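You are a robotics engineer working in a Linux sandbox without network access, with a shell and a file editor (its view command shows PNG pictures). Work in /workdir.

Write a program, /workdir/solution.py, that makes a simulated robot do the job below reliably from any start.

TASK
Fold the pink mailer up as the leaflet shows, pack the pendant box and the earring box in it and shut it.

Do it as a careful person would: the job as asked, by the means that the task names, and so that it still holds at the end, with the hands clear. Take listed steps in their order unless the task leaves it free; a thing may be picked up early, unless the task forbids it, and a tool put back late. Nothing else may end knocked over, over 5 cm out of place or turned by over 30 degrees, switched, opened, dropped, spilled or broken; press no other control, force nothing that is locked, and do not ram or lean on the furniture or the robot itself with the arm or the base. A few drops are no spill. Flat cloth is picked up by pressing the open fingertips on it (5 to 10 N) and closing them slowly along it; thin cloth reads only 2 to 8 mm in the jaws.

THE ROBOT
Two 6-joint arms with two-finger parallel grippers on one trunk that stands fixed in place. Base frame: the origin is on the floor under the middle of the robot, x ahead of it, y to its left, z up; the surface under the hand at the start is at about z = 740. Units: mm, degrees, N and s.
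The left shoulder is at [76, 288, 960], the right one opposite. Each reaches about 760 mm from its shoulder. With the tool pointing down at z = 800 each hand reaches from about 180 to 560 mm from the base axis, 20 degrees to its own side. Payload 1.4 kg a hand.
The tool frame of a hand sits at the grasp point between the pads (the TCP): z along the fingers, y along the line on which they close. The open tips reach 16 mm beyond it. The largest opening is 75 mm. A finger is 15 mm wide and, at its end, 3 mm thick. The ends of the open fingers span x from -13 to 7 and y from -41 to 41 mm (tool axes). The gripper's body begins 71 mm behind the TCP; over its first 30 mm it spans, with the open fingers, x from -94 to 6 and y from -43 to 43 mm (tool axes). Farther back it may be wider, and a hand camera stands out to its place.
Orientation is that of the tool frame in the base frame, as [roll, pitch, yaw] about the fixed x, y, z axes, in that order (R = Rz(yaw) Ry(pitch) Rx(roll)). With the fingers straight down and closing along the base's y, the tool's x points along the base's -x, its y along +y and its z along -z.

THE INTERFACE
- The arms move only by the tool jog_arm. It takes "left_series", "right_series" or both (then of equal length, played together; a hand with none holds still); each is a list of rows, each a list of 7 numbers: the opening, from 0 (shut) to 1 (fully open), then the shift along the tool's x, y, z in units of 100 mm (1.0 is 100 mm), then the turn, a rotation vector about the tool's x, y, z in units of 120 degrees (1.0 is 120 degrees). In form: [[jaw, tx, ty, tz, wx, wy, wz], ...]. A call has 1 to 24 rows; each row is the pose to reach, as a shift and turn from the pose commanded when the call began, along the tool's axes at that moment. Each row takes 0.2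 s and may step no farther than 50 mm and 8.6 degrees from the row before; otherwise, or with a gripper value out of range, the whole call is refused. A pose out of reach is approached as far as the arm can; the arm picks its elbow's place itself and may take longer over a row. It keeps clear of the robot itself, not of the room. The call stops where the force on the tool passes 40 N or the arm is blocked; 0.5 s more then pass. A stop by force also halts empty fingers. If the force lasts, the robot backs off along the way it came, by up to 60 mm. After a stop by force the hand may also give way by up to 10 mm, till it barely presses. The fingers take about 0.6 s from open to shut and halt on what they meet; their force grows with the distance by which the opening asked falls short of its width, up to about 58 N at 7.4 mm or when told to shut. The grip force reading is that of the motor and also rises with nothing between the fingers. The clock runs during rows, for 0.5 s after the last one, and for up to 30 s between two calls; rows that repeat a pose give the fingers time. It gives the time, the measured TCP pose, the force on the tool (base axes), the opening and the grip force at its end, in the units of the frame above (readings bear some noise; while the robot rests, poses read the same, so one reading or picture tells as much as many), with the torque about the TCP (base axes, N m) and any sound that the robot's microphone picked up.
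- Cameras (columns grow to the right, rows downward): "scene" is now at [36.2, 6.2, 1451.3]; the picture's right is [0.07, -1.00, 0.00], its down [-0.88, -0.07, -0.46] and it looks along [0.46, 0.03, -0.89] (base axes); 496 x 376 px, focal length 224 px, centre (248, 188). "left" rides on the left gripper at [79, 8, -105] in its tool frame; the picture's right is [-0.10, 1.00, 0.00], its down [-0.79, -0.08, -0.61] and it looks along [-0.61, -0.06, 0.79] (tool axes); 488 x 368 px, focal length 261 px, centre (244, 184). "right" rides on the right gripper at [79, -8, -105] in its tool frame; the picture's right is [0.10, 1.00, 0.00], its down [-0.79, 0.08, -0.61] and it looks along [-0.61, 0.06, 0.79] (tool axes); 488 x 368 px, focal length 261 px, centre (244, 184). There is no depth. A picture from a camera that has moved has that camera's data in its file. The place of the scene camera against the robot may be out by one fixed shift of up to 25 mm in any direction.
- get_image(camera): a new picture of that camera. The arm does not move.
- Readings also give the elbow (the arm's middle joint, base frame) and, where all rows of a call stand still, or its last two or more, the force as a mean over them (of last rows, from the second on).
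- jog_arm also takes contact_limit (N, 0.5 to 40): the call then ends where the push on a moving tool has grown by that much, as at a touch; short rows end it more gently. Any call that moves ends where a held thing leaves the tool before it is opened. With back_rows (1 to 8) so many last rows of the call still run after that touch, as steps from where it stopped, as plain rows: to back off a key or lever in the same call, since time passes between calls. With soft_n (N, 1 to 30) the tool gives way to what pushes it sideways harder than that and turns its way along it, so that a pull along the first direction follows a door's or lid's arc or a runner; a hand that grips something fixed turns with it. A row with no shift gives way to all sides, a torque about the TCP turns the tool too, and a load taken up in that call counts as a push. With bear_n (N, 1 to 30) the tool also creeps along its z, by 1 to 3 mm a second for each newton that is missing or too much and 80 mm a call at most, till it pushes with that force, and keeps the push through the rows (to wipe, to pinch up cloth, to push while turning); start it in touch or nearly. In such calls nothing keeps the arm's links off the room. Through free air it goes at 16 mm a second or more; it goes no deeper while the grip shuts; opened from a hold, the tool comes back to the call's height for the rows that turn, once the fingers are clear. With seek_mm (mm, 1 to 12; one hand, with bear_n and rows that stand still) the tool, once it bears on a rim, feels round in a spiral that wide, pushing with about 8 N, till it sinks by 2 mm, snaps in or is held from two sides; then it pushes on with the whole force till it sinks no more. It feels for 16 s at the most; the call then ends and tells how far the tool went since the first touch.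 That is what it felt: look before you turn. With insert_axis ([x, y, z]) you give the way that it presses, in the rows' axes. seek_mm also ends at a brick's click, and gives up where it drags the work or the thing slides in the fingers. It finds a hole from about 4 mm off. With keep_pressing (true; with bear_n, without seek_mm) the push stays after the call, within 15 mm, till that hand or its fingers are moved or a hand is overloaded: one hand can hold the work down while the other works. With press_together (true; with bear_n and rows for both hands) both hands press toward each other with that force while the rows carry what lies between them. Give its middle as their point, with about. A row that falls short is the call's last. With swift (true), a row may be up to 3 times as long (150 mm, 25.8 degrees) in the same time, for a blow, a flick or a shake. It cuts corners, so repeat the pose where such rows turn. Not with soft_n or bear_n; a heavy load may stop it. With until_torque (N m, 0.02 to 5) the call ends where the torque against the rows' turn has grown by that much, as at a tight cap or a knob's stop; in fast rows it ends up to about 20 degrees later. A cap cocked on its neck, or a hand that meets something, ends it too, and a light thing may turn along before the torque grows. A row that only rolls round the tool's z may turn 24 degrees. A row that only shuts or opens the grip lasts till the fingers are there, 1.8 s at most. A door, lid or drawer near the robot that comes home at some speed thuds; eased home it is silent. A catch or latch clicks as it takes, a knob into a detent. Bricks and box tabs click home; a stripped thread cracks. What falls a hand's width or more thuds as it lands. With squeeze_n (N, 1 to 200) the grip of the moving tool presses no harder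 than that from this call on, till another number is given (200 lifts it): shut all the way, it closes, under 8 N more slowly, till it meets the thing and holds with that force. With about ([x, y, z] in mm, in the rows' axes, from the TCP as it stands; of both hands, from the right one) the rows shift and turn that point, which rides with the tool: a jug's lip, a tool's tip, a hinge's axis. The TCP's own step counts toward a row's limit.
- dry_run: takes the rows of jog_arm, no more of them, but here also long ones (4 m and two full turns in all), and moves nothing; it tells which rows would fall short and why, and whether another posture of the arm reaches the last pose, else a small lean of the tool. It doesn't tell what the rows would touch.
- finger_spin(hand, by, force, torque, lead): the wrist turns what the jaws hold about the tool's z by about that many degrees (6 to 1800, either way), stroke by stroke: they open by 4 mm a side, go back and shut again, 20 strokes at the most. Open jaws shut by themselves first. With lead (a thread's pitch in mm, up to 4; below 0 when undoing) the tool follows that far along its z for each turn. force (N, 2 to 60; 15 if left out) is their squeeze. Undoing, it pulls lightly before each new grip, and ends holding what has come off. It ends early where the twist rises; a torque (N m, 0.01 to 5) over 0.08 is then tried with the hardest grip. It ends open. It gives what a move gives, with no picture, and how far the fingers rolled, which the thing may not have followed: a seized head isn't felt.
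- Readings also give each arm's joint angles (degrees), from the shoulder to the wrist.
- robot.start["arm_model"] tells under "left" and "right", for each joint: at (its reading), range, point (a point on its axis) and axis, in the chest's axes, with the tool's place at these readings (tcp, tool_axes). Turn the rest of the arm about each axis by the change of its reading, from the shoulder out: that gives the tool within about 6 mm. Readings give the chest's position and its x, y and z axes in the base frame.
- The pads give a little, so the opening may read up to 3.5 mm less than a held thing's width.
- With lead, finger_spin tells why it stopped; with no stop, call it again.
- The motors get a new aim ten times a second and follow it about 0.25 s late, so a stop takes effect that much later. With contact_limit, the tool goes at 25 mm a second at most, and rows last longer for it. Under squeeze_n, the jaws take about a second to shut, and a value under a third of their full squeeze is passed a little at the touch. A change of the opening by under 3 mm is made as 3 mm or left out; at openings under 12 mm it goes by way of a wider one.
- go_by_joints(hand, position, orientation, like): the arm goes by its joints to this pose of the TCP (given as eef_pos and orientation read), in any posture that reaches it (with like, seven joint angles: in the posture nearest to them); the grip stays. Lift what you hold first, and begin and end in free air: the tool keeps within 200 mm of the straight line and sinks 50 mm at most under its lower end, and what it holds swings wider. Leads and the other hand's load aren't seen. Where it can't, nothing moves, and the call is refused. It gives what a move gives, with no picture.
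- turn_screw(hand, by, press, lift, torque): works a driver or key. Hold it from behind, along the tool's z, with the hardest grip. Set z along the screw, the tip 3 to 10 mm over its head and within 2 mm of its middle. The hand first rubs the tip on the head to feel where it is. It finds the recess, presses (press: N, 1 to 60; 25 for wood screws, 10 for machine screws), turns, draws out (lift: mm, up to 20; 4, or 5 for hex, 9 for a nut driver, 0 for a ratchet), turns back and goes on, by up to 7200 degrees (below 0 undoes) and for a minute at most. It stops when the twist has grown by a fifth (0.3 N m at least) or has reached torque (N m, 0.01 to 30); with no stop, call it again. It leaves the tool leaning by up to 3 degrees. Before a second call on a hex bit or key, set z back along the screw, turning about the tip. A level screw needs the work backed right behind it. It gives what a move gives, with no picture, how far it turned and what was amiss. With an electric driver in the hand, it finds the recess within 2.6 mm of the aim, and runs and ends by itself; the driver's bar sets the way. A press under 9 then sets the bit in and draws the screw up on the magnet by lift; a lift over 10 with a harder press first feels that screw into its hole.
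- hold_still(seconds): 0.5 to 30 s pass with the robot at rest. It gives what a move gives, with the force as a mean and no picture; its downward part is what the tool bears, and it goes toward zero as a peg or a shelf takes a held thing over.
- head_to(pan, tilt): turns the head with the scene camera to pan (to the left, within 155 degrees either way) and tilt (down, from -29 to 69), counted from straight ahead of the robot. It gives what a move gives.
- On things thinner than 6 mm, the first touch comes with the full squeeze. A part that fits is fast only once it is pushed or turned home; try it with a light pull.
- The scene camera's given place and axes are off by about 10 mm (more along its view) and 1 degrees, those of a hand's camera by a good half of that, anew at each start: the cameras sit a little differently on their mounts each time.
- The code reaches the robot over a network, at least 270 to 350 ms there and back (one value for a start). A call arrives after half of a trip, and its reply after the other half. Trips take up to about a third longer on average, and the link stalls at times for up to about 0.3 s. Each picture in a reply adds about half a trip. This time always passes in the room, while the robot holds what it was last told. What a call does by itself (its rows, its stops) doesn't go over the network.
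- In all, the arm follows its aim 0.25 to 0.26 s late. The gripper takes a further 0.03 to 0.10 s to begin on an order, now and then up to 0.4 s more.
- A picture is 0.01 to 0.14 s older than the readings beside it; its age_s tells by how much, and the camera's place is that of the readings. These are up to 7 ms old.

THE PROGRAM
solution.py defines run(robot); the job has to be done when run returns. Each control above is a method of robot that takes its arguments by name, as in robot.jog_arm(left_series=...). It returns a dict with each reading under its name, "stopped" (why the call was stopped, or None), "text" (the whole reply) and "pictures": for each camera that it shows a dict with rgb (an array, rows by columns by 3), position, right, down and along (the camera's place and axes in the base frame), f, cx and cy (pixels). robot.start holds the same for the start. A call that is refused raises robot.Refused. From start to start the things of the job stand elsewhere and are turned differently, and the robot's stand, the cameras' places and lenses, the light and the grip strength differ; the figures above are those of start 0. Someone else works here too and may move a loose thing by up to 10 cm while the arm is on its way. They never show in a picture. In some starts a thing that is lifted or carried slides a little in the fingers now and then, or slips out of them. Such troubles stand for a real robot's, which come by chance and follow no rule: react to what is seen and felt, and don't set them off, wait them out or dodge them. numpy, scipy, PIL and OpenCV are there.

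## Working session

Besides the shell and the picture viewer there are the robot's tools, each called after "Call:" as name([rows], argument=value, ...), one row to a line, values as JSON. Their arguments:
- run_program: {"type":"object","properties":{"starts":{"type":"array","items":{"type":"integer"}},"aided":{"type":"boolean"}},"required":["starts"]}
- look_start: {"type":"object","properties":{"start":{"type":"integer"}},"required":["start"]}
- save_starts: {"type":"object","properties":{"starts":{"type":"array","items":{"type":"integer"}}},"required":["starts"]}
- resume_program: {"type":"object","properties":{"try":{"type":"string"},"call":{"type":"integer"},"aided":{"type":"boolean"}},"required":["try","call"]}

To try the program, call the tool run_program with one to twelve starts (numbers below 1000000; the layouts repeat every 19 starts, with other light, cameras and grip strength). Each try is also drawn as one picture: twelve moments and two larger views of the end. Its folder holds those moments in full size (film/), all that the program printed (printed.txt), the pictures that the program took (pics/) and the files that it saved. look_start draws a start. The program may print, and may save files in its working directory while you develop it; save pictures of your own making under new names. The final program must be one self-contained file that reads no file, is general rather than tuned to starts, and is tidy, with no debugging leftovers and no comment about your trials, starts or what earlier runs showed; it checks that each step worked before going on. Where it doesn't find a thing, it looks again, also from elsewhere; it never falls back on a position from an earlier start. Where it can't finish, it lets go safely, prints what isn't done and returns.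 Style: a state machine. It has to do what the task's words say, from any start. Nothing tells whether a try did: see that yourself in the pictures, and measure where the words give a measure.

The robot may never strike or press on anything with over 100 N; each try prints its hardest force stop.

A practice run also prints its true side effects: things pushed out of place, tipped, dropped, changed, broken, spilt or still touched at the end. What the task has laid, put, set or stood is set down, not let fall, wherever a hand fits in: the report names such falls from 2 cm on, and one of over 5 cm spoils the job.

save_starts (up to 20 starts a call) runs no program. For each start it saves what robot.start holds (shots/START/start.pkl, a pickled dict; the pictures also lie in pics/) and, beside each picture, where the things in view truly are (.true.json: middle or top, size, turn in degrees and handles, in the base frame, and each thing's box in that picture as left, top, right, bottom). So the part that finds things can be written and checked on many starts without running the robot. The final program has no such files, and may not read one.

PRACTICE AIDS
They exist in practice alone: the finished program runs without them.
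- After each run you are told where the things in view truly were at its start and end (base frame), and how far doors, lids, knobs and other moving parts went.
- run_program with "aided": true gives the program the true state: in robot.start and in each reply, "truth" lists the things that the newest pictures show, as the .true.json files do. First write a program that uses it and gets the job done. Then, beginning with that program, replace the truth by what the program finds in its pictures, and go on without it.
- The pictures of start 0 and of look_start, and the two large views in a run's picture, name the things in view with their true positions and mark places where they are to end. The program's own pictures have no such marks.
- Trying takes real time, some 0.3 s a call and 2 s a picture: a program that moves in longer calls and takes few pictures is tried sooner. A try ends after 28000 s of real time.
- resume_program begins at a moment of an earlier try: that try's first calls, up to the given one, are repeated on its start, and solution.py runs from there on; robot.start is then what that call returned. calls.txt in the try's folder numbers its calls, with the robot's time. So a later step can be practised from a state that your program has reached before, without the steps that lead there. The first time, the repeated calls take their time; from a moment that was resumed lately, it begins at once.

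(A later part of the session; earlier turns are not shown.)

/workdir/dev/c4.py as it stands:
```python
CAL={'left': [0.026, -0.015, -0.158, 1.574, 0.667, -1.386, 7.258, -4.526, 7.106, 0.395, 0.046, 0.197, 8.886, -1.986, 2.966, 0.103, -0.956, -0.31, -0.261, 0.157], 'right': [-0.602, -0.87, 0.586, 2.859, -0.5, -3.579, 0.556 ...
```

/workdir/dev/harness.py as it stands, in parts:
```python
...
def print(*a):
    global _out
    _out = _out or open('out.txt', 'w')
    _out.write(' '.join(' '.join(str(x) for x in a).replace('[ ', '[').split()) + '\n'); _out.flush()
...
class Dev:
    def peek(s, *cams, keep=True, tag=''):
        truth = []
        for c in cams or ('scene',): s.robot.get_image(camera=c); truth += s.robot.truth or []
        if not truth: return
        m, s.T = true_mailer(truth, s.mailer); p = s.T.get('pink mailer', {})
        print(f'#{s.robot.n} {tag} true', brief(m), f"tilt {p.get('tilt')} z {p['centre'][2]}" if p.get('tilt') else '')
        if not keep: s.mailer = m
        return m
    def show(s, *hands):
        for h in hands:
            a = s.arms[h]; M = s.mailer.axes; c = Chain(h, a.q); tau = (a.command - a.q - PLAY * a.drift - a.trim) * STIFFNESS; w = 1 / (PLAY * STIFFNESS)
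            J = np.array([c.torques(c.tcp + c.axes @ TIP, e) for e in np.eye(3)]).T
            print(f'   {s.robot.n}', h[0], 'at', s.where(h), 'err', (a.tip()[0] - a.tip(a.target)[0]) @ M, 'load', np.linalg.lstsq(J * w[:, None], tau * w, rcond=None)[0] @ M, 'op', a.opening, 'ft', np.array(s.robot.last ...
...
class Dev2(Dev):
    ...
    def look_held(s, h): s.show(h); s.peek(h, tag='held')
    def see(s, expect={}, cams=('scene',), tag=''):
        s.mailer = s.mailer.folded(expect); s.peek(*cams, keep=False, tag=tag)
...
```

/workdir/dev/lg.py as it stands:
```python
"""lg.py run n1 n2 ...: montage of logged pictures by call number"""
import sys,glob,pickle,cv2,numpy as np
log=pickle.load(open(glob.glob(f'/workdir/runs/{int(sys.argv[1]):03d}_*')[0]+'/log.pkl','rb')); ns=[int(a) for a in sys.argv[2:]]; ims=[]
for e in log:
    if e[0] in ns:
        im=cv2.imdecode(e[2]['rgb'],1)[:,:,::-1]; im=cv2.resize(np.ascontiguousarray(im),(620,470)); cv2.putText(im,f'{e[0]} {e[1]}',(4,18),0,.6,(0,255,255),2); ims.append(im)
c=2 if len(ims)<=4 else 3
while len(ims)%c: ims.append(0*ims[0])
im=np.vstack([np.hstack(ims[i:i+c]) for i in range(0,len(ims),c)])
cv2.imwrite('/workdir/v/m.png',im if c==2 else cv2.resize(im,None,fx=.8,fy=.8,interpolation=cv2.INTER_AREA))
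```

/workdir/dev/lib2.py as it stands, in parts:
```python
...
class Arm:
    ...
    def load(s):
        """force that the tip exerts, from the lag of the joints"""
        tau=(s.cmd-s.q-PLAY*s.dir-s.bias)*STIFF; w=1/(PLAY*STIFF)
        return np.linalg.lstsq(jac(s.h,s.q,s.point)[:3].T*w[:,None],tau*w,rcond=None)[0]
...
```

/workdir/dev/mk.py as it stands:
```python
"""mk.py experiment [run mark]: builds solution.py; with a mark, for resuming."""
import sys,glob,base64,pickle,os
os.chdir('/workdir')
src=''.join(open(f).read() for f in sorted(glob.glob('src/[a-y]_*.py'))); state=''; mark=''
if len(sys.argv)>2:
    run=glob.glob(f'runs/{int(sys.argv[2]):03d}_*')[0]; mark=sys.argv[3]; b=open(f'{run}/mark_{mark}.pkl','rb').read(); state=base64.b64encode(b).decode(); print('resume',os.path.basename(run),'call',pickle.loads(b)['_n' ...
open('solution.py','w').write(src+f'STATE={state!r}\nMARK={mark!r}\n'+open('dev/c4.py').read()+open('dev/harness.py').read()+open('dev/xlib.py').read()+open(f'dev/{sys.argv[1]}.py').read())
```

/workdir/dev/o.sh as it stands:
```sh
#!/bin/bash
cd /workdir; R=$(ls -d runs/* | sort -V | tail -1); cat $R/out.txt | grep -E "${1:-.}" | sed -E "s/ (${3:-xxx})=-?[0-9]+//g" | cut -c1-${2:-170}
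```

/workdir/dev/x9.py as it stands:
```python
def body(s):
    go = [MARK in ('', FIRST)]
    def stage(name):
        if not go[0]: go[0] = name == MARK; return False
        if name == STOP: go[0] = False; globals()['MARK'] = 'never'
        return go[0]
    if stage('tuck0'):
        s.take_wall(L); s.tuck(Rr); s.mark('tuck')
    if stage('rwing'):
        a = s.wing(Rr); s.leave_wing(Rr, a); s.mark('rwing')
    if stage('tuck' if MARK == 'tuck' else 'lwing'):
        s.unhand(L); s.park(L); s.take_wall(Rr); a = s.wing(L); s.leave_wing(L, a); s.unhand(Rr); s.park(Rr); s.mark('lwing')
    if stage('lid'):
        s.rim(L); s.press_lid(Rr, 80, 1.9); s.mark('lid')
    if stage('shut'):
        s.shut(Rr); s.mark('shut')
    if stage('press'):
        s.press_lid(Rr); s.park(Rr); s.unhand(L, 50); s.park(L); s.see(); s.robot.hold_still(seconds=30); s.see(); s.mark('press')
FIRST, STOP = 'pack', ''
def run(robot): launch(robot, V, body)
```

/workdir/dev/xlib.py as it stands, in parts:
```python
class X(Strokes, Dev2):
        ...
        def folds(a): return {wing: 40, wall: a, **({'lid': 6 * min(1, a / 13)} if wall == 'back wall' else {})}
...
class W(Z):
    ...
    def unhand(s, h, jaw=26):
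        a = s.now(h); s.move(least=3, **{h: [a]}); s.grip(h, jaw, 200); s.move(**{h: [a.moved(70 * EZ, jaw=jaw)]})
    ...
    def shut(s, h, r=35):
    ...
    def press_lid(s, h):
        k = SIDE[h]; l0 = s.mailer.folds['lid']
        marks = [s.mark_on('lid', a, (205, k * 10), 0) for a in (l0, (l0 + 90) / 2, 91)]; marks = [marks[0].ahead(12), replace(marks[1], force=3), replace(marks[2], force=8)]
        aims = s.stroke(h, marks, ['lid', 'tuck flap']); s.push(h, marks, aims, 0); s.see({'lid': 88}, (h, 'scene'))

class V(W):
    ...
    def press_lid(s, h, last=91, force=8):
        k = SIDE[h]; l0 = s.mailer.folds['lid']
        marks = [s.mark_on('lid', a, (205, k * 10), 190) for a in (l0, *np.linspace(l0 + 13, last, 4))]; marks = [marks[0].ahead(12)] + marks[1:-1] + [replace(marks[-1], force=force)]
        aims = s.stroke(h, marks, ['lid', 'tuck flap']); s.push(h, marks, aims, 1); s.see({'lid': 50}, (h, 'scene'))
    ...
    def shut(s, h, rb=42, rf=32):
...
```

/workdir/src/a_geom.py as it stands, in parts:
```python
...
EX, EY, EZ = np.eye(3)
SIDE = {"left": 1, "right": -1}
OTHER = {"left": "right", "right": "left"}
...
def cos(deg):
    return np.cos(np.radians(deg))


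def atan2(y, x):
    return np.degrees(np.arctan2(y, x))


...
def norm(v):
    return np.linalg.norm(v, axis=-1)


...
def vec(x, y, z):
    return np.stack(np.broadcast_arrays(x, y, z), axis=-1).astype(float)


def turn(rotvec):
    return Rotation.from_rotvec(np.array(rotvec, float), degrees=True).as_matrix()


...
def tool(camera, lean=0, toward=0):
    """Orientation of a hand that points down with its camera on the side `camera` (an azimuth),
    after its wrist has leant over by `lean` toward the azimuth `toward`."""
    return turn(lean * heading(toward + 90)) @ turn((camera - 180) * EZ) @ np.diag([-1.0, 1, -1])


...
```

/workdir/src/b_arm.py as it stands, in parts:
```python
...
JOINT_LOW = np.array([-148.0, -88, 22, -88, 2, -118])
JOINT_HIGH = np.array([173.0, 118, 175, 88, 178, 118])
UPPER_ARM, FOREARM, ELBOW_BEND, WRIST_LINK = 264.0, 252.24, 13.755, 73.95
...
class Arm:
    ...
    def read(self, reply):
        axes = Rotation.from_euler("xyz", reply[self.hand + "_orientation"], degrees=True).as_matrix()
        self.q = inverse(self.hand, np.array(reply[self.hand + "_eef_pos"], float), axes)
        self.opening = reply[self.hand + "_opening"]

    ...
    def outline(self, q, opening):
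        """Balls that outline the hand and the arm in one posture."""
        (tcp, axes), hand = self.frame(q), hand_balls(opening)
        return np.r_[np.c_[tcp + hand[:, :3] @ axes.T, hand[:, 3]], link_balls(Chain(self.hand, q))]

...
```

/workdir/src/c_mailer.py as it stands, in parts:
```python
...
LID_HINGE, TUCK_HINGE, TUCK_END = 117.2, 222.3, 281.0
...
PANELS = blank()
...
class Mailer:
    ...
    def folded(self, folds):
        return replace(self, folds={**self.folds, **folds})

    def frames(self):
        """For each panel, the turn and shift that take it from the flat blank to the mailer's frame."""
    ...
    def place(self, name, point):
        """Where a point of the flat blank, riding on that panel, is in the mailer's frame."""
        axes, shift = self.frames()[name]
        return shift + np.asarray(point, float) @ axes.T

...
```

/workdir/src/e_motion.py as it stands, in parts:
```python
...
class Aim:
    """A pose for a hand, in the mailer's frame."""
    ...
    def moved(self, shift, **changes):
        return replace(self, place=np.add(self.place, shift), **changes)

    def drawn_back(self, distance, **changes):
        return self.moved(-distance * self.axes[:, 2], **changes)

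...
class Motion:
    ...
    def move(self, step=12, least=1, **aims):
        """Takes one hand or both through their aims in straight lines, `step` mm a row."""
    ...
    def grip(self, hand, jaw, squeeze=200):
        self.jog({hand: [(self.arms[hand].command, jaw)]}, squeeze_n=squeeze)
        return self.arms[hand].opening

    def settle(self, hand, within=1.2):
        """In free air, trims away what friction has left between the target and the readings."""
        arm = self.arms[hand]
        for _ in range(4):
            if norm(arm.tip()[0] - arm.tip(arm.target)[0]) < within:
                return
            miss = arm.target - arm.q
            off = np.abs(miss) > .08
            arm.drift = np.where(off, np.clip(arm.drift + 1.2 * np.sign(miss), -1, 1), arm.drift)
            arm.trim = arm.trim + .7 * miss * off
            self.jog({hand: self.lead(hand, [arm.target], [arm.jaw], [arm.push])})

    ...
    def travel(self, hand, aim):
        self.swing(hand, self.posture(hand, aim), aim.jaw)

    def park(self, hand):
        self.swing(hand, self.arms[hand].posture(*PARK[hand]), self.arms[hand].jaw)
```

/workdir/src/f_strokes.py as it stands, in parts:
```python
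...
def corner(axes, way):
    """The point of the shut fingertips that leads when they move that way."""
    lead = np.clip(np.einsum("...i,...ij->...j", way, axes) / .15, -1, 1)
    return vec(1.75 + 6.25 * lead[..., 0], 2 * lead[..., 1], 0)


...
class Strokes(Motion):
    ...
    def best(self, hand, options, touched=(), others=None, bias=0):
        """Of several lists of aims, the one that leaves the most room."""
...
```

View /workdir/v/m.png

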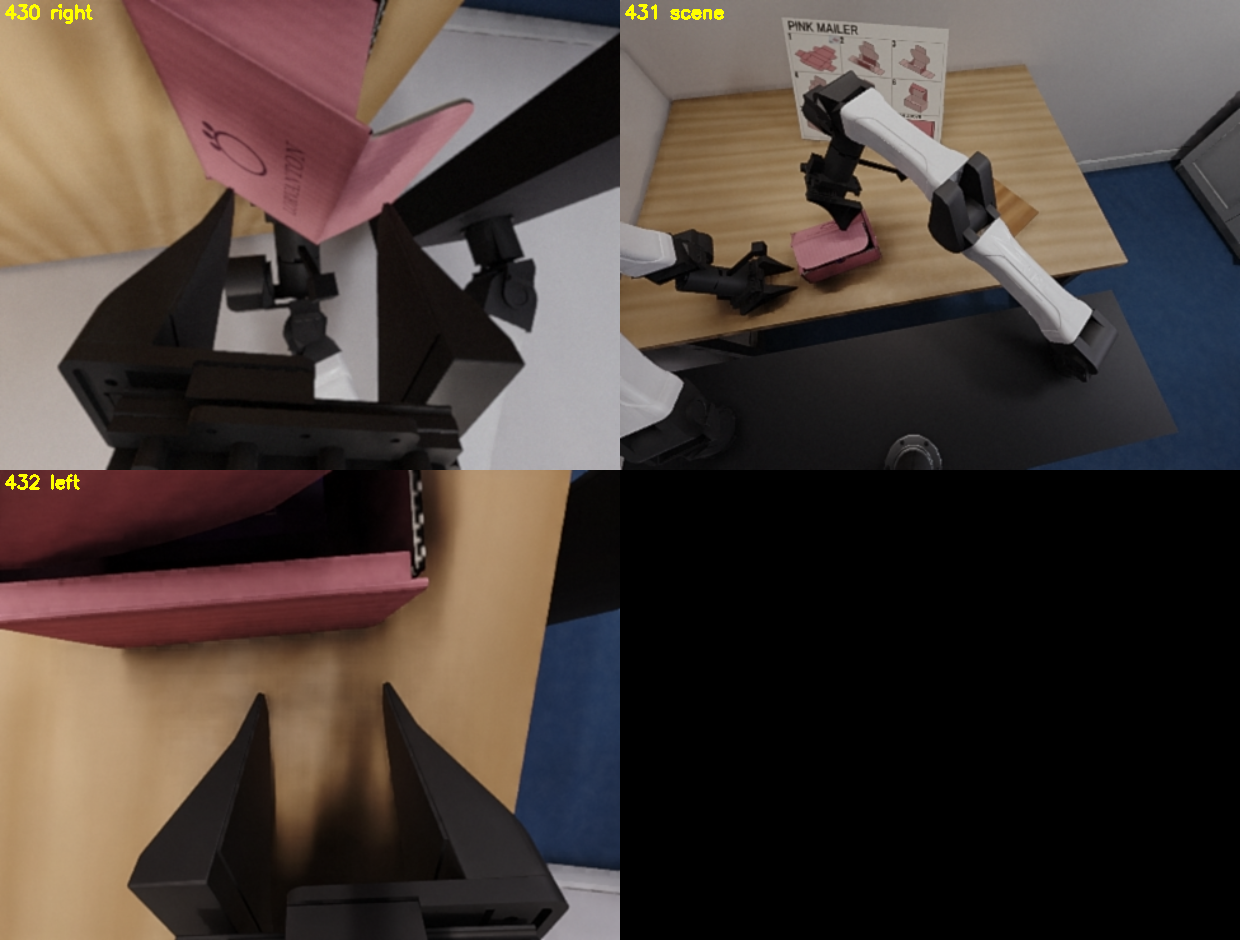

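```bash
cd /workdir; python3 - <<'EOF'
import pickle,numpy as np,glob
np.set_printoptions(precision=1,suppress=True,linewidth=200)
s=pickle.load(open('shots/4/start.pkl','rb'))
for k,v in s['arm_model']['right'].items():
    print(k, v if k!='joints' else [(j['range']) for j in v])
Q=[]
for f in glob.glob('runs/*/log.pkl'):
    try:
        for e in pickle.load(open(f,'rb')):
            for h in ('left','right'): Q.append(np.array(e[3][h][0]))
    except Exception as x: pass
Q=np.unique(np.round(np.array([q for q in Q if len(q)==6])),axis=0); print(len(Q)); print(Q.min(0),Q.max(0)); print(Q[np.argsort(-Q[:,3])[:14]])
EOF
```

```text
at [-48.86, 3.2, 0.0, 102.76, 73.22, 90.68, -48.8]
range [[-148.0, 173.0], [-88.0, 118.0], [0.0, 0.0], [2.0, 175.0], [-88.0, 88.0], [2.0, 178.0], [-118.0, 118.0]]
point [[60.0, -300.0, -40.9], [73.2, -315.0, 0.0], [73.2, -315.0, 0.0], [82.9, -326.2, 263.6], [248.7, -516.0, 253.9], [275.4, -546.5, 180.5], [249.4, -517.4, 144.6]]
axis [[0.0, 0.0, 1.0], [0.7531, 0.6579, 0.0], [0.0, 0.0, 0.0], [0.7531, 0.6579, 0.0], [0.7531, 0.6579, 0.0], [-0.6578, 0.753, -0.0143], [0.0005, -0.0186, -0.9998]]
slides [False, False, False, False, False, False, False]
tcp [205.5, -519.8, 13.6]
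tool_axes [[-1.0, 0.0012, -0.0005], [0.0012, 0.9998, -0.0186], [0.0005, -0.0186, -0.9998]]
444
[ -49.  -10.   28.  -49.   20. -109.] [ 68.  80. 147.  80. 124. 103.]
[[ 39.  64.  28.  80.  49. -53.]
 [ 42.  57.  46.  74.  51. -49.]
 [-22.   6. 100.  74.  90.  -6.]
 [-22.   6. 100.  74.  89.  -5.]
 [-22.   6.  99.  74.  90.  -5.]
 [-22.   6.  98.  74.  91.  -5.]
 [-22.   5. 100.  74.  90.  -5.]
 [-22.   6.  99.  74.  90.  -6.]
 [-22.   5. 100.  74.  90.  -6.]
 [-22.   5. 100.  74.  89.  -6.]
 [-22.   5.  99.  74.  90.  -6.]
 [-22.   5.  99.  74.  90.  -5.]
 [-22.   5.  99.  74.  89.  -6.]
 [-23.   6.  99.  74.  91.  -5.]]
```

```bash
cd /workdir; python3 - <<'EOF'
import re
p='src/b_arm.py'; s=open(p).read(); s=s.replace("JOINT_HIGH = np.array([173.0, 118, 175, 88, 178, 118])","JOINT_HIGH = np.array([173.0, 118, 175, 80, 178, 118])"); open(p,'w').write(s)
p='src/e_motion.py'; s=open(p).read(); s=s.replace("arm.trim = arm.trim + .7 * miss * off","arm.trim = np.clip(arm.trim + .7 * miss * off, -1.2, 1.2)"); open(p,'w').write(s)
EOF
cat >> dev/xlib.py <<'EOF'
    def rim(s, h, press=16):
        k = SIDE[h]; options = []
        for lean in (26, 32, 38, 44):
            axes = tool(-90 * k, lean, 90 * k)
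            options.append([Aim(vec(-5, k * 86, 66), axes, 50, vec(0, -k, -press), corner(axes, -EZ) * EX)])
        swept = np.concatenate([s.mailer.folded({'lid': a}).outline(['lid', 'tuck flap']) for a in (0, 25, 50)])
        a = replace(s.best(h, options, [n for n in PANELS if n.startswith(h) and 'wing' not in n], swept - [0, 0, 0, 40])[0], force=0 * EZ)
        s.travel(h, a.moved((0, 15 * k, 25))); s.move(**{h: [a.moved(8 * EZ)]}); s.settle(h, 1.2); s.move(least=3, **{h: [replace(a, force=f) for f in (-3 * EZ, vec(0, -k, -press))]}); s.look_held(h); return a
EOF
python3 - <<'EOF'
s=open('/workdir/dev/x9.py').read()
s=s.replace("s.rim(L); s.press_lid(Rr, 80, 1.9)","s.rim(Rr); s.press_lid(L, 80, 1.9); s.show(Rr)").replace("s.shut(Rr)","s.shut(L); s.show(Rr)").replace("s.press_lid(Rr); s.park(Rr); s.unhand(L, 50); s.park(L)","s.press_lid(L); s.park(L); s.unhand(Rr, 50); s.park(Rr)")
open('/workdir/dev/x9.py','w').write(s)
EOF
python3 dev/mk.py x9 65 tuck && python3 dev/fake.py; grep -E "plan|opt|Error|Trouble|^\[" /tmp/out.txt | cut -c1-200
```

```text
resume 065_start4 call 417
fake end 25 calls 102 s
plan r cost 22.7 c90 l44 t270 | jm 7@0 table 67@0 body 122@0 card 25@0 arm 194@0 [-5. -86. 66.]
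plan l cost 0.1 c180 l24 t120 c180 l24 t80 c180 l24 t40 | jm 23@4 table 113@4 body 130@4 card -16@3 arm 67@1 back [2 0 0 0 0]
plan l cost 16.8 c95 l39 t70 c91 l36 t86 c85 l39 t111 c81 l44 t123 | jm 23@5 table 94@5 body 42@5 card 8@5 arm 49@5 [-18.3 40.6 142.2]
[np.float64(66.23971284698071), np.float64(66.23971284698074), np.float64(56.29036284866455), np.float64(42.61060086257788), np.float64(42.61060086257793), np.float64(43.632892522760294)]
plan l cost 0.0 c180 l12 t120 | jm 39@0 table 120@4 body 84@4 card 33@4 arm 66@0 back [0 0 0 0 0]
```

```bash
cd /workdir; python3 - <<'EOF'
s=open('/workdir/dev/xlib.py').read()
s=s.replace("""        for lean in (26, 32, 38, 44):
            axes = tool(-90 * k, lean, 90 * k)""","""        for cam, lean in ((-90, 32), (-90, 40), (-90, 48), (90, 48)):
            axes = tool(cam * k, lean, 90 * k)""")
open('/workdir/dev/xlib.py','w').write(s)
EOF
python3 dev/mk.py x9 65 tuck && python3 dev/fake.py; grep -E "plan|opt|Error|Trouble" /tmp/out.txt | cut -c1-200
```

```text
resume 065_start4 call 417
fake end 24 calls 101 s
plan r cost 19.2 c270 l48 t270 | jm 43@0 table 70@0 body 131@0 card 11@0 arm 179@0 [-5. -86. 66.]
plan l cost 0.5 c180 l24 t120 c180 l24 t80 c180 l24 t40 | jm 23@4 table 113@4 body 130@4 card -16@3 arm 56@4 back [2 0 0 0 0]
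plan l cost 11.4 c95 l39 t70 c91 l36 t86 c85 l39 t111 c81 l44 t123 | jm 23@5 table 94@5 body 42@5 card 8@5 arm 55@5 [-18.3 40.6 142.2]
plan l cost 0.1 c180 l24 t100 | jm 49@0 table 112@4 body 73@4 card 22@4 arm 63@4 back [1 0 0 0 0]
```

Call:
resume_program(try="065_start4", call=417, aided=true)

```text
start 4: the program ran to its end; ended at 923 s after 14 calls; force stops 0; side effects: none; picture: runs/068_start4/film.png
truly, at the start (base frame, mm): pink mailer middle [424.0, -25.0, 741.0], turned -105.0 degrees; pendant box middle [517.0, -282.0, 757.0], turned -56.0 degrees; pink mailer inside top [428.0, -26.0, 743.0], turned -105.0 degrees; earring box middle [430.0, -341.0, 757.0], turned -56.0 degrees; pink mailer left inner wall middle [472.0, 158.0, 741.0], turned to 0.0 degrees (shut 90.0, open 0.0); pink mailer left front ear middle [370.0, 101.0, 741.0], turned to -0.0 degrees (shut 90.0, open 0.0); pink mailer left wall top middle [463.0, 125.0, 741.0], turned to 0.0 degrees (shut 90.0, open 0.0); pink mailer left outer wall middle [454.0, 91.0, 741.0], turned to -0.0 degrees (shut 90.0, open 0.0); order board middle [476.0, -310.0, 744.0], turned -56.0 degrees; pink mailer right inner wall middle [376.0, -208.0, 741.0], turned to 0.0 degrees (shut 90.0, open 0.0); pink mailer right wall top middle [384.0, -175.0, 741.0], turned to 0.0 degrees (shut 90.0, open 0.0); pink mailer front wall middle [341.0, -3.0, 741.0], turned to 0.0 degrees (shut 90.0, open 0.0)
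truly, at the end (base frame, mm): pink mailer middle [307.0, 91.0, 741.0], turned -71.0 degrees; pendant box middle [299.0, 120.0, 752.0], turned -70.0 degrees; pink mailer inside top [311.0, 92.0, 743.0], turned -71.0 degrees; earring box middle [321.0, 61.0, 752.0], turned -71.0 degrees; pink mailer right outer wall middle [336.0, 7.0, 773.0], turned to 89.6 degrees (shut 90.0, open 0.0); pink mailer right inner wall middle [334.0, 14.0, 774.0], turned to 91.8 degrees (shut 90.0, open 0.0); pink mailer right wall top middle [335.0, 10.0, 805.0], turned to 87.6 degrees (shut 90.0, open 0.0); pink mailer lid middle [356.0, 108.0, 857.0], turned to 1.6 degrees (shut 90.0, open 0.0); pink mailer right lid wing middle [358.0, 30.0, 856.0], turned to 95.8 degrees (shut 90.0, open 0.0); pink mailer tuck flap middle [329.0, 98.0, 918.0], turned to 69.8 degrees (shut 90.0, open 0.0); pink mailer back wall middle [358.0, 108.0, 773.0], turned to 90.6 degrees (shut 90.0, open 0.0); pink mailer left lid wing middle [311.0, 168.0, 856.0], turned to 103.1 degrees (shut 90.0, open 0.0); pink mailer front wall middle [256.0, 73.0, 773.0], turned to 89.6 degrees (shut 90.0, open 0.0); pink mailer left wall top middle [280.0, 172.0, 805.0], turned to 87.7 degrees (shut 90.0, open 0.0); pink mailer left inner wall middle [281.0, 168.0, 774.0], turned to 91.6 degrees (shut 90.0, open 0.0); pink mailer left outer wall middle [279.0, 175.0, 773.0], turned to 89.6 degrees (shut 90.0, open 0.0)
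truly, parts that move: pink mailer left inner wall turns from 90 (shut) to 0 (open) degrees: 0 at the start, 0 to 91.6 on the way, 91.6 at the end; pink mailer left front ear turns from 90 (shut) to 0 (open) degrees: -0 at the start, -0 to -0 on the way, -0 at the end; pink mailer left wall top turns from 90 (shut) to 0 (open) degrees: 0 at the start, 0 to 87.7 on the way, 87.7 at the end; pink mailer left outer wall turns from 90 (shut) to 0 (open) degrees: -0 at the start, -0 to 89.6 on the way, 89.6 at the end; pink mailer right inner wall turns from 90 (shut) to 0 (open) degrees: 0 at the start, 0 to 91.8 on the way, 91.8 at the end; pink mailer right wall top turns from 90 (shut) to 0 (open) degrees: 0 at the start, 0 to 87.6 on the way, 87.6 at the end; pink mailer front wall turns from 90 (shut) to 0 (open) degrees: 0 at the start, 0 to 89.6 on the way, 89.6 at the end; pink mailer left lid wing turns from 90 (shut) to 0 (open) degrees: 103.6 at the start, 103.1 to 103.6 on the way, 103.1 at the end
FAILED tion.py", line 1280, in shut
    aims = s.best(h, options, ['lid', 'tuck flap'], o.outline(o.q, o.jaw)); print([a.jaw for a in aims])
  File "solution.py", line 690, in best
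    raise Trouble(f"the {hand} hand has no room for its stroke")
<run_path>.Trouble: the left hand has no room for its stroke
```

```bash
cd /workdir; dev/o.sh "^[^p]" 200 'lfe|lbe|low|lwt|liw|rfe|rbe|row|rwt|riw'
```

```text
420 r at [-5.7 -84.6 66.4] err [-5.2 -8. -12.6] load [-0.9 0.3 -13. ] op 50.3 ft [-1. 0. 9.]
#421 held true 397.9 116.9 12.6 fw=90 bw=90 tf=70 lw=103 rw=96
426 l at [-32.3 9.2 80.3] err [3.6 1.1 -3.1] load [-0.5 -0.2 -0.6] op 0.0 ft [-1. -0. 1.]
#428 held true 307.5 91.0 18.9 fw=90 bw=91 L=2 tf=70 lw=103 rw=96
#431 true 307.5 91.0 18.9 fw=90 bw=91 L=2 tf=70 lw=103 rw=96
431 r at [ 39.5 -113.9 12. ] err [-41.6 -29.5 -61.1] load [-1.2 -0.1 -4.4] op 50.3 ft [0. 0. 0.]
== mark lid call 431 t=922
opt [-68 -45 -31 -21 40 47] [20 90 -7 148 55 -65] c90 l58 t0
opt [-64 -39 -27 -18 42 49] [18 85 1 144 57 -66] c90 l58 t0
opt [-56 -31 -19 -10 48 42] [16 80 10 136 47 -64] c97 l59 t14
opt [-46 -28 -17 -8 43 38] [14 70 31 126 49 -66] c97 l59 t14
opt [-32 -18 -6 2 35 29] [12 59 50 112 40 -64] c103 l61 t28
opt [-31 -17 -7 1 31 25] [ 9 57 56 111 41 -66] c103 l61 t28
opt [-18 -4 6 16 23 17] [ 7 49 70 98 32 -63] c110 l65 t41
opt [-19 -6 4 13 20 12] [ 5 48 73 99 33 -66] c110 l65 t41
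opt [-43 -29 -21 -13 -42 -50] [59 5 141 25 116 168] c270 l29 t180
opt [-41 -28 -19 -12 -40 -49] [58 1 146 24 116 167] c270 l29 t180
opt [-31 -19 -10 -2 -36 -41] [55 -1 153 5 112 159] c267 l31 t156
opt [-30 -19 -10 -2 -33 -39] [54 -5 157 5 111 157] c267 l31 t156
opt [-20 -9 0 -2 -29 -32] [50 -4 165 -16 104 150] c264 l37 t137
opt [-20 -9 0 1 -27 -30] [47 -9 169 -15 102 148] c264 l37 t137
opt [-9 2 -1 -4 -24 -24] [34 -6 167 -21 79 142] c264 l39 t112
opt [-11 0 3 0 -21 -21] [38 0 178 -45 89 139] c261 l45 t123
Traceback (most recent call last): File "solution.py", line 926, in launch try: body(job) ~~~~^^^^^ File "solution.py", line 1308, in body s.shut(L); s.show(Rr); s.mark('shut') ~~~~~~^^^ File "solutio
```

View /workdir/runs/068_start4/film.png

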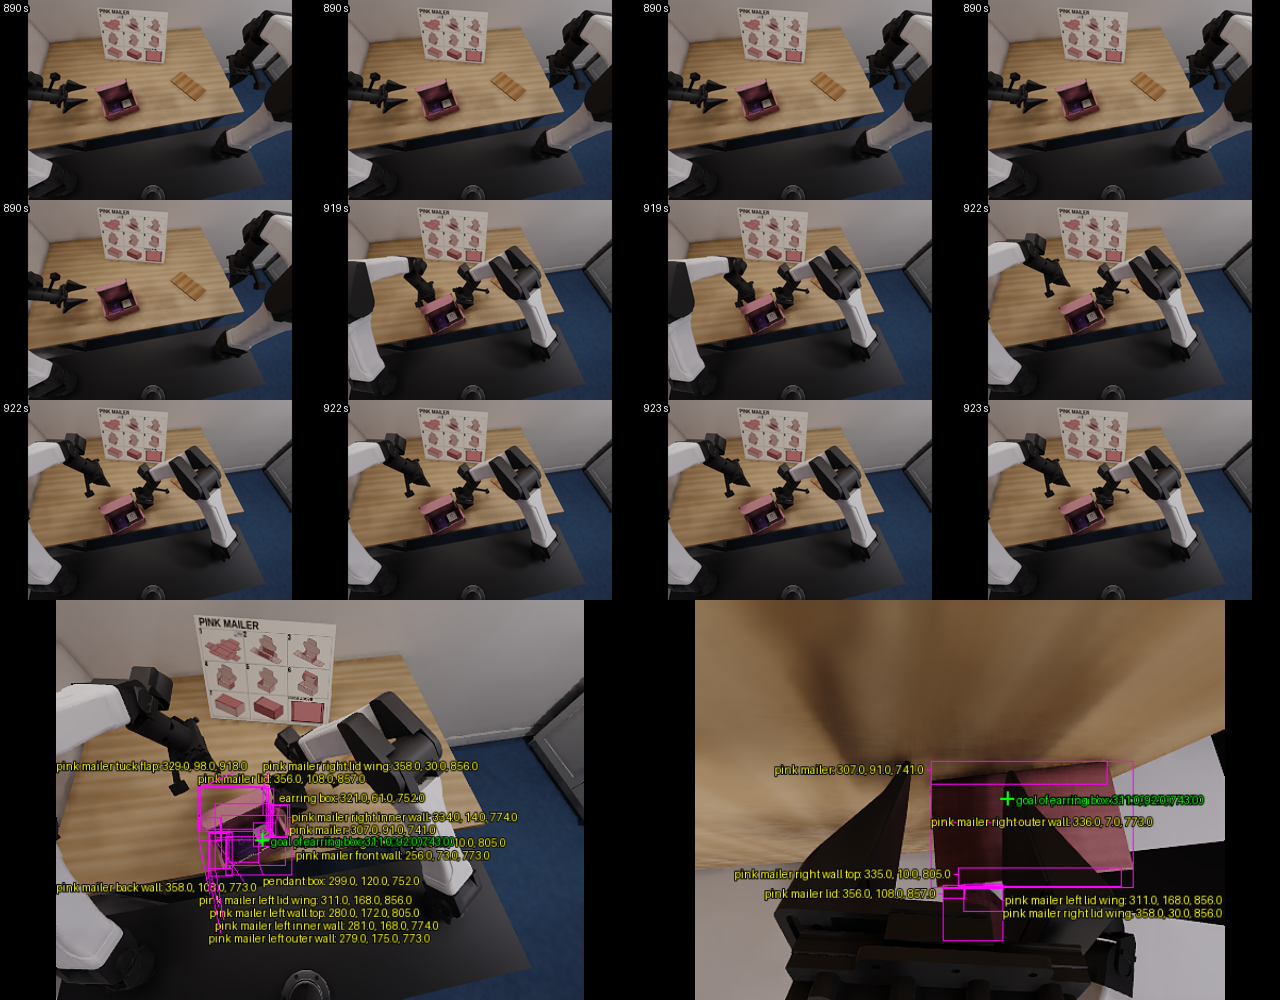

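```bash
cd /workdir; python3 dev/lg.py 68 421 427; tail -16 runs/068_start4/calls.txt
```

```text
416 889.9 s get_image
417 890.4 s get_image
418 895.9 s jog_arm
419 897.2 s jog_arm
420 899.2 s jog_arm
421 900.1 s get_image
422 908.8 s jog_arm
423 910.4 s jog_arm
424 911.4 s jog_arm
425 912.4 s jog_arm
426 917.6 s jog_arm
427 918.0 s get_image
428 918.5 s get_image
429 921.5 s jog_arm
430 921.9 s get_image
431 922.4 s get_image
```

View /workdir/v/m.png

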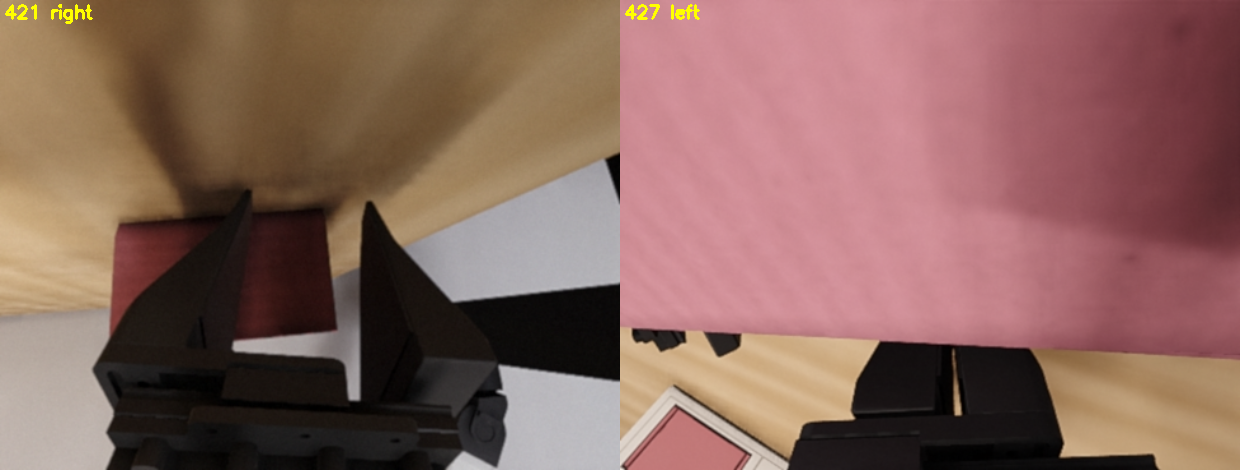

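```bash
cd /workdir; cat >> dev/xlib.py <<'EOF'
    def rim(s, h, press=16, jaw=10):
        k = SIDE[h]; options = []
        for lean, x in itertools.product((52, 58), (-15, 0)):
            axes = tool(180, lean, 90 * k)
            options.append([Aim(vec(x, k * (89.5 - jaw * cos(lean)), 66), axes, jaw, vec(0, -3 * k, -press), vec(2, np.sign(axes[2, 1]) * jaw / 2, 0))])
        a = replace(s.best(h, options, PANELS)[0], force=0 * EZ)
        s.travel(h, a.moved((0, 22 * k, 10))); s.move(**{h: [a.moved((0, 10 * k, 4))]}); s.settle(h, 1.2)
        s.move(step=4, least=3, **{h: [a.moved((0, -3 * k, 4)), a.moved((0, -3 * k, 0), force=vec(0, -.5 * k, -3)), a.moved((0, -3 * k, 0), force=vec(0, -3 * k, -press))]}); s.show(h); s.see({}, (h, 'scene')); s.show(h); return a
EOF
python3 dev/mk.py x9 65 tuck && python3 dev/fake.py; grep -E "plan|opt|Error|Trouble" /tmp/out.txt | cut -c1-200
```

```text
resume 065_start4 call 417
fake end 23 calls 100 s
plan r cost 2.9 c180 l52 t270 | jm 37@0 table 80@0 body 113@0 card 35@0 arm 191@0 [-15. -83.3 66. ]
plan l cost 0.0 c180 l12 t100 c180 l12 t60 c180 l12 t20 | jm 16@1 table 126@4 body 128@4 card -16@4 arm 69@4 back [0 0 0 0 0]
plan l cost 5.9 c93 l28 t60 c91 l24 t84 c86 l29 t123 c84 l36 t137 | jm 20@0 table 99@5 body 57@5 card 13@5 arm 69@5 [-17.3 14.2 145.8]
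plan l cost 0.0 c180 l12 t180 | jm 36@0 table 122@4 body 74@4 card 39@4 arm 63@4 back [0 0 0 0 0]
```

Call:
resume_program(try="065_start4", call=417, aided=true)

```text
start 4: the program ran to its end; ended at 1017 s after 50 calls; force stops 0; side effects: none; picture: runs/069_start4/film.png
truly, at the start (base frame, mm): pink mailer middle [424.0, -25.0, 741.0], turned -105.0 degrees; pendant box middle [517.0, -282.0, 757.0], turned -56.0 degrees; pink mailer inside top [428.0, -26.0, 743.0], turned -105.0 degrees; earring box middle [430.0, -341.0, 757.0], turned -56.0 degrees; pink mailer left inner wall middle [472.0, 158.0, 741.0], turned to 0.0 degrees (shut 90.0, open 0.0); pink mailer left front ear middle [370.0, 101.0, 741.0], turned to -0.0 degrees (shut 90.0, open 0.0); pink mailer left wall top middle [463.0, 125.0, 741.0], turned to 0.0 degrees (shut 90.0, open 0.0); pink mailer left outer wall middle [454.0, 91.0, 741.0], turned to -0.0 degrees (shut 90.0, open 0.0); order board middle [476.0, -310.0, 744.0], turned -56.0 degrees; pink mailer right inner wall middle [376.0, -208.0, 741.0], turned to 0.0 degrees (shut 90.0, open 0.0); pink mailer right wall top middle [384.0, -175.0, 741.0], turned to 0.0 degrees (shut 90.0, open 0.0); pink mailer front wall middle [341.0, -3.0, 741.0], turned to 0.0 degrees (shut 90.0, open 0.0)
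truly, at the end (base frame, mm): pink mailer middle [394.0, 126.0, 741.0], turned -79.0 degrees; pendant box middle [390.0, 155.0, 752.0], turned -79.0 degrees; pink mailer left wall top middle [378.0, 209.0, 805.0], turned to 87.8 degrees (shut 90.0, open 0.0); order board middle [475.0, -310.0, 744.0], turned -56.0 degrees; pink mailer tuck flap middle [347.0, 117.0, 873.0], turned to 58.8 degrees (shut 90.0, open 0.0); pink mailer lid middle [410.0, 129.0, 842.0], turned to 43.7 degrees (shut 90.0, open 0.0); pink mailer front wall middle [341.0, 116.0, 773.0], turned to 90.7 degrees (shut 90.0, open 0.0); pink mailer back wall middle [447.0, 136.0, 773.0], turned to 90.9 degrees (shut 90.0, open 0.0); pink mailer right wall top middle [410.0, 42.0, 805.0], turned to 89.2 degrees (shut 90.0, open 0.0)
truly, parts that move: pink mailer left inner wall turns from 90 (shut) to 0 (open) degrees: 0 at the start, 0 to 91.6 on the way, 91.6 at the end; pink mailer left front ear turns from 90 (shut) to 0 (open) degrees: -0 at the start, -0 to 89.5 on the way, 89.5 at the end; pink mailer left wall top turns from 90 (shut) to 0 (open) degrees: 0 at the start, 0 to 87.8 on the way, 87.8 at the end; pink mailer left outer wall turns from 90 (shut) to 0 (open) degrees: -0 at the start, -0 to 89.6 on the way, 89.6 at the end; pink mailer right inner wall turns from 90 (shut) to 0 (open) degrees: 0 at the start, 0 to 90.3 on the way, 90.2 at the end; pink mailer right wall top turns from 90 (shut) to 0 (open) degrees: 0 at the start, 0 to 90.1 on the way, 89.2 at the end; pink mailer front wall turns from 90 (shut) to 0 (open) degrees: 0 at the start, 0 to 91.2 on the way, 90.7 at the end; pink mailer left lid wing turns from 90 (shut) to 0 (open) degrees: 103.6 at the start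, 103.1 to 103.6 on the way, 103.1 at the end
```

```bash
cd /workdir; dev/o.sh "^[^p]" 200 'lfe|lbe|low|lwt|liw|rfe|rbe|row|rwt|riw'
```

```text
421 r at [-13.5 -81.9 64.4] err [-1.9 -1.8 -6.7] load [ 0.1 2.8 -17. ] op 11.2 ft [3. -4. 18.]
#423 true 397.3 116.4 12.2 fw=90 bw=90 tf=58 lw=104 rw=96
423 r at [-13. -82.8 64.4] err [-1.9 -1.8 -6.7] load [ 0.1 2.8 -17. ] op 11.2 ft [3. -4. 18.]
427 l at [-21.9 6. 78.6] err [8.6 -2.6 -2.7] load [-1.3 0.2 -1.2] op 0.0 ft [2. 0. 4.]
#429 held true 397.2 116.7 12.3 fw=90 bw=91 L=79 tf=58 lw=103 rw=96
#432 true 397.2 116.6 12.3 fw=90 bw=91 L=44 tf=58 lw=103 rw=96
432 r at [-13.2 -82.4 64.6] err [-2.1 -1.2 -6.5] load [ 0.1 2.5 -17. ] op 10.9 ft [2. -3. 17.]
== mark lid call 432 t=925
[np.float64(66.21110945228045), np.float64(66.2111094522804), np.float64(56.269690298508415), np.float64(42.610600862577904), np.float64(42.61060086257789), np.float64(43.63289252276022)]
434 l at [-22.6 -7.5 123. ] err [-0.2 -0.2 0.3] load [0.1 0.1 0.5] op 66.0 ft [3. 0. 1.]
#435 held true 397.1 116.8 12.3 fw=90 bw=91 L=46 tf=59 lw=103 rw=96
436 l at [-22.6 -7. 117.7] err [-3.4 0.2 0.6] load [0.5 -0. -0.5] op 57.1 ft [2. -0. 1.]
#438 held true 397.2 116.8 12.4 fw=90 bw=91 L=48 tf=74 lw=103 rw=96
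439 l at [-23.4 -5.7 113. ] err [-10.1 1.3 -0.4] load [1.7 -0.5 -1.4] op 42.5 ft [0. -1. 2.]
#441 held true 397.3 116.7 12.3 fw=90 bw=90 L=52 tf=91 lw=103 rw=96
442 l at [-34.5 -5.3 88.4] err [-11.2 2.4 -5. ] load [0.9 0.1 -1.5] op 42.5 ft [0. 0. 1.]
#444 held true 397.2 116.9 12.4 fw=90 bw=90 L=70 tf=90 lw=103 rw=96
445 l at [-39.9 -4.8 72.1] err [-11.7 2.9 -5. ] load [3.9 -1.8 -6.1] op 42.8 ft [-4. 1. 11.]
#447 held true 397.1 117.2 12.2 fw=91 bw=91 L=78 tf=84 lw=103 rw=96
448 l at [-38.7 -4.1 68.6] err [-10.8 3.6 -8.3] load [1.5 -0.4 -2.9] op 57.1 ft [-1. -0. 2.]
#449 held true 397.1 117.1 12.3 fw=91 bw=91 L=78 tf=81 lw=103 rw=96
#452 true 397.2 117.1 12.3 fw=91 bw=91 L=51 tf=79 lw=103 rw=96
452 r at [-13. -82.3 64.7] err [-1.8 -0.6 -6.5] load [-0.1 2.2 -16.9] op 10.9 ft [2. -3. 18.]
== mark shut call 452 t=956
454 l at [-27.5 12.4 71.8] err [-0.4 1.9 5.2] load [ 1.1 -0.6 -12.1] op 0.0 ft [0. -1. 14.]
#456 held true 397.1 117.3 12.2 fw=91 bw=91 L=87 tf=46 lw=103 rw=96
#459 true 397.3 117.4 12.3 fw=91 bw=91 L=59 tf=58 lw=103 rw=96
#465 true 394.2 126.0 10.9 fw=91 bw=91 L=44 tf=59 lw=103 rw=97
#467 true 394.2 126.0 10.9 fw=91 bw=91 L=44 tf=59 lw=103 rw=97
== mark press call 467 t=1016
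```

```bash
cd /workdir; python3 dev/lg.py 69 435 437 440 443
```

```text
(no output)
```

View /workdir/v/m.png

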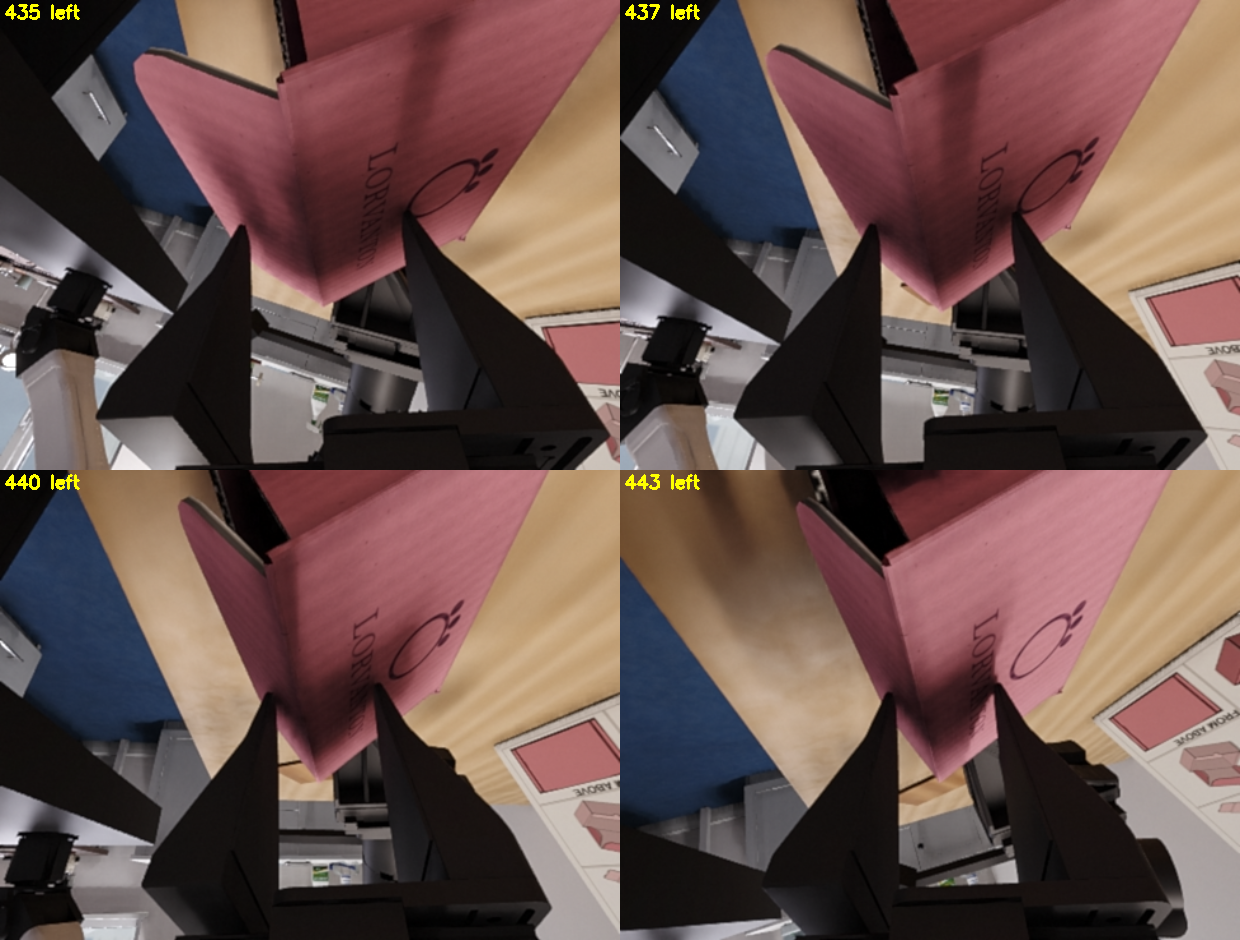

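```bash
cd /workdir; cat >> dev/xlib.py <<'EOF'
    def span(s, l, t, rb, rf, y, side, tilt, press=0, push=0):
        m = s.mailer.folded({'lid': l, 'tuck flap': t}); b, f = m.place('lid', (TUCK_HINGE - rb, y, 0)), m.place('tuck flap', (TUCK_HINGE + rf, y, 0)); d = b - f
        axes = turn(-atan2(d[2], d[0]) * EY) @ tool(side, abs(tilt), 90 * np.sign(tilt)); lid = m.frames()['lid'][0]
        return Aim((b + f) / 2, axes, norm(d), press * lid[:, 2] - push * lid[:, 0], corner(axes, turn(-atan2(d[2], d[0]) * EY) @ -EZ) * EX)
    def shut(s, h, rf=34):
        k = SIDE[h]; o = s.arms[OTHER[h]]; l0, t0 = s.mailer.folds['lid'], s.mailer.folds['tuck flap']; options = []
        for side, tilt, y in itertools.product((90, -90), (0, 12, 24, 36), (0, 20)):
            g = lambda l, t, rb, p=0, q=0: s.span(l, t, rb, rf, k * y, side, k * tilt, p, q)
            options.append([g(l0, t0, 42).drawn_back(35), g(l0 + 2, t0, 42), g(l0 + 1, (t0 + 115) / 2, 36, 0, 2), g(l0, 120, 28, 0, 2.5), g(60, 120, 28, 1.2, 2), g(70, 118, 28, 1.6, 1)])
        aims = s.best(h, options, ['lid', 'tuck flap'], o.outline(o.q, o.jaw)); print([round(a.jaw) for a in aims])
        s.travel(h, aims[0]); s.settle(h, 2); s.move(step=6, **{h: aims[1:2]}); s.grip(h, aims[1].jaw, 15); s.look_held(h)
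        for a in aims[2:]: s.move(step=3, least=5, **{h: [a]}); s.show(h); s.peek(h, 'scene', tag='held')
        s.move(least=4, **{h: [replace(aims[-1], jaw=aims[-1].jaw + 20)]}); s.look_held(h)
        s.move(step=8, **{h: [aims[-1].drawn_back(45, jaw=aims[-1].jaw + 20, force=0 * EZ)]}); s.see({'lid': 68, 'tuck flap': 105}, (h, 'scene'))
EOF
python3 dev/mk.py x9 69 lid && python3 dev/fake.py; grep -E "plan|opt|Error|Trouble" /tmp/out.txt | cut -c1-200
```

```text
resume 069_start4 call 432
FAILED tion.py", line 1310, in shut
    aims = s.best(h, options, ['lid', 'tuck flap'], o.outline(o.q, o.jaw)); print([round(a.jaw) for a in aims])
  File "solution.py", line 690, in best
    raise Trouble(f"the {hand} hand has no room for its stroke")
sol.Trouble: the left hand has no room for its stroke

fake end 0 calls 0 s
plan l cost 202.0 c94 l31 t53 c91 l24 t84 c81 l45 t145 c79 l53 t149 | jm 13@0 table 75@5 body -10@5 card 10@5 arm 74@5 [-11.8 14.2 152.1]
opt [-9 2 19 45 50 44] [28 46 57 89 76 -49] c90 l19 t0
opt [-7 4 21 47 45 39] [26 42 64 87 76 -51] c90 l19 t0
opt [1 13 30 54 38 32] [24 37 71 78 67 -51] c92 l23 t33
opt [2 13 31 50 34 27] [21 34 75 77 67 -53] c92 l23 t33
opt [12 23 41 43 27 21] [18 29 84 67 58 -53] c94 l31 t53
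opt [11 23 41 40 23 16] [16 27 87 68 58 -56] c94 l31 t53
opt [22 34 53 34 18 12] [44 12 162 -54 99 -53] c73 l58 t136
opt [20 33 51 31 14 8] [41 10 166 -56 97 -55] c73 l58 t136
opt [-3 -5 -10 -17 -22 -23] [47 10 151 -12 129 141] c270 l49 t180
opt [-1 -2 -7 -14 -19 -20] [45 7 156 -15 128 138] c270 l49 t180
opt [ 0 -2 -7 -10 -12 -11] [37 2 153 -14 109 130] c266 l41 t162
opt [2 0 -3 -7 -9 -9] [33 0 157 -16 107 127] c266 l41 t162
opt [3 0 -3 -4 -4 -2] [21 0 144 0 81 122] c265 l33 t132
opt [6 3 0 -1 -1 0] [17 -1 146 1 79 119] c265 l33 t132
opt [6 0 -1 0 1 3] [10 13 130 20 54 119] c271 l36 t87
opt [10 5 3 3 4 3] [10 2 151 -10 64 114] c262 l42 t119
Traceback (most recent call last): File "solution.py", line 926, in launch try: body(job) ~~~~^^^^^ File "solution.py", line 1330, in body s.shut(L); s.show(Rr); s.mark('shut') ~~~~~~^^^ File "solutio
```

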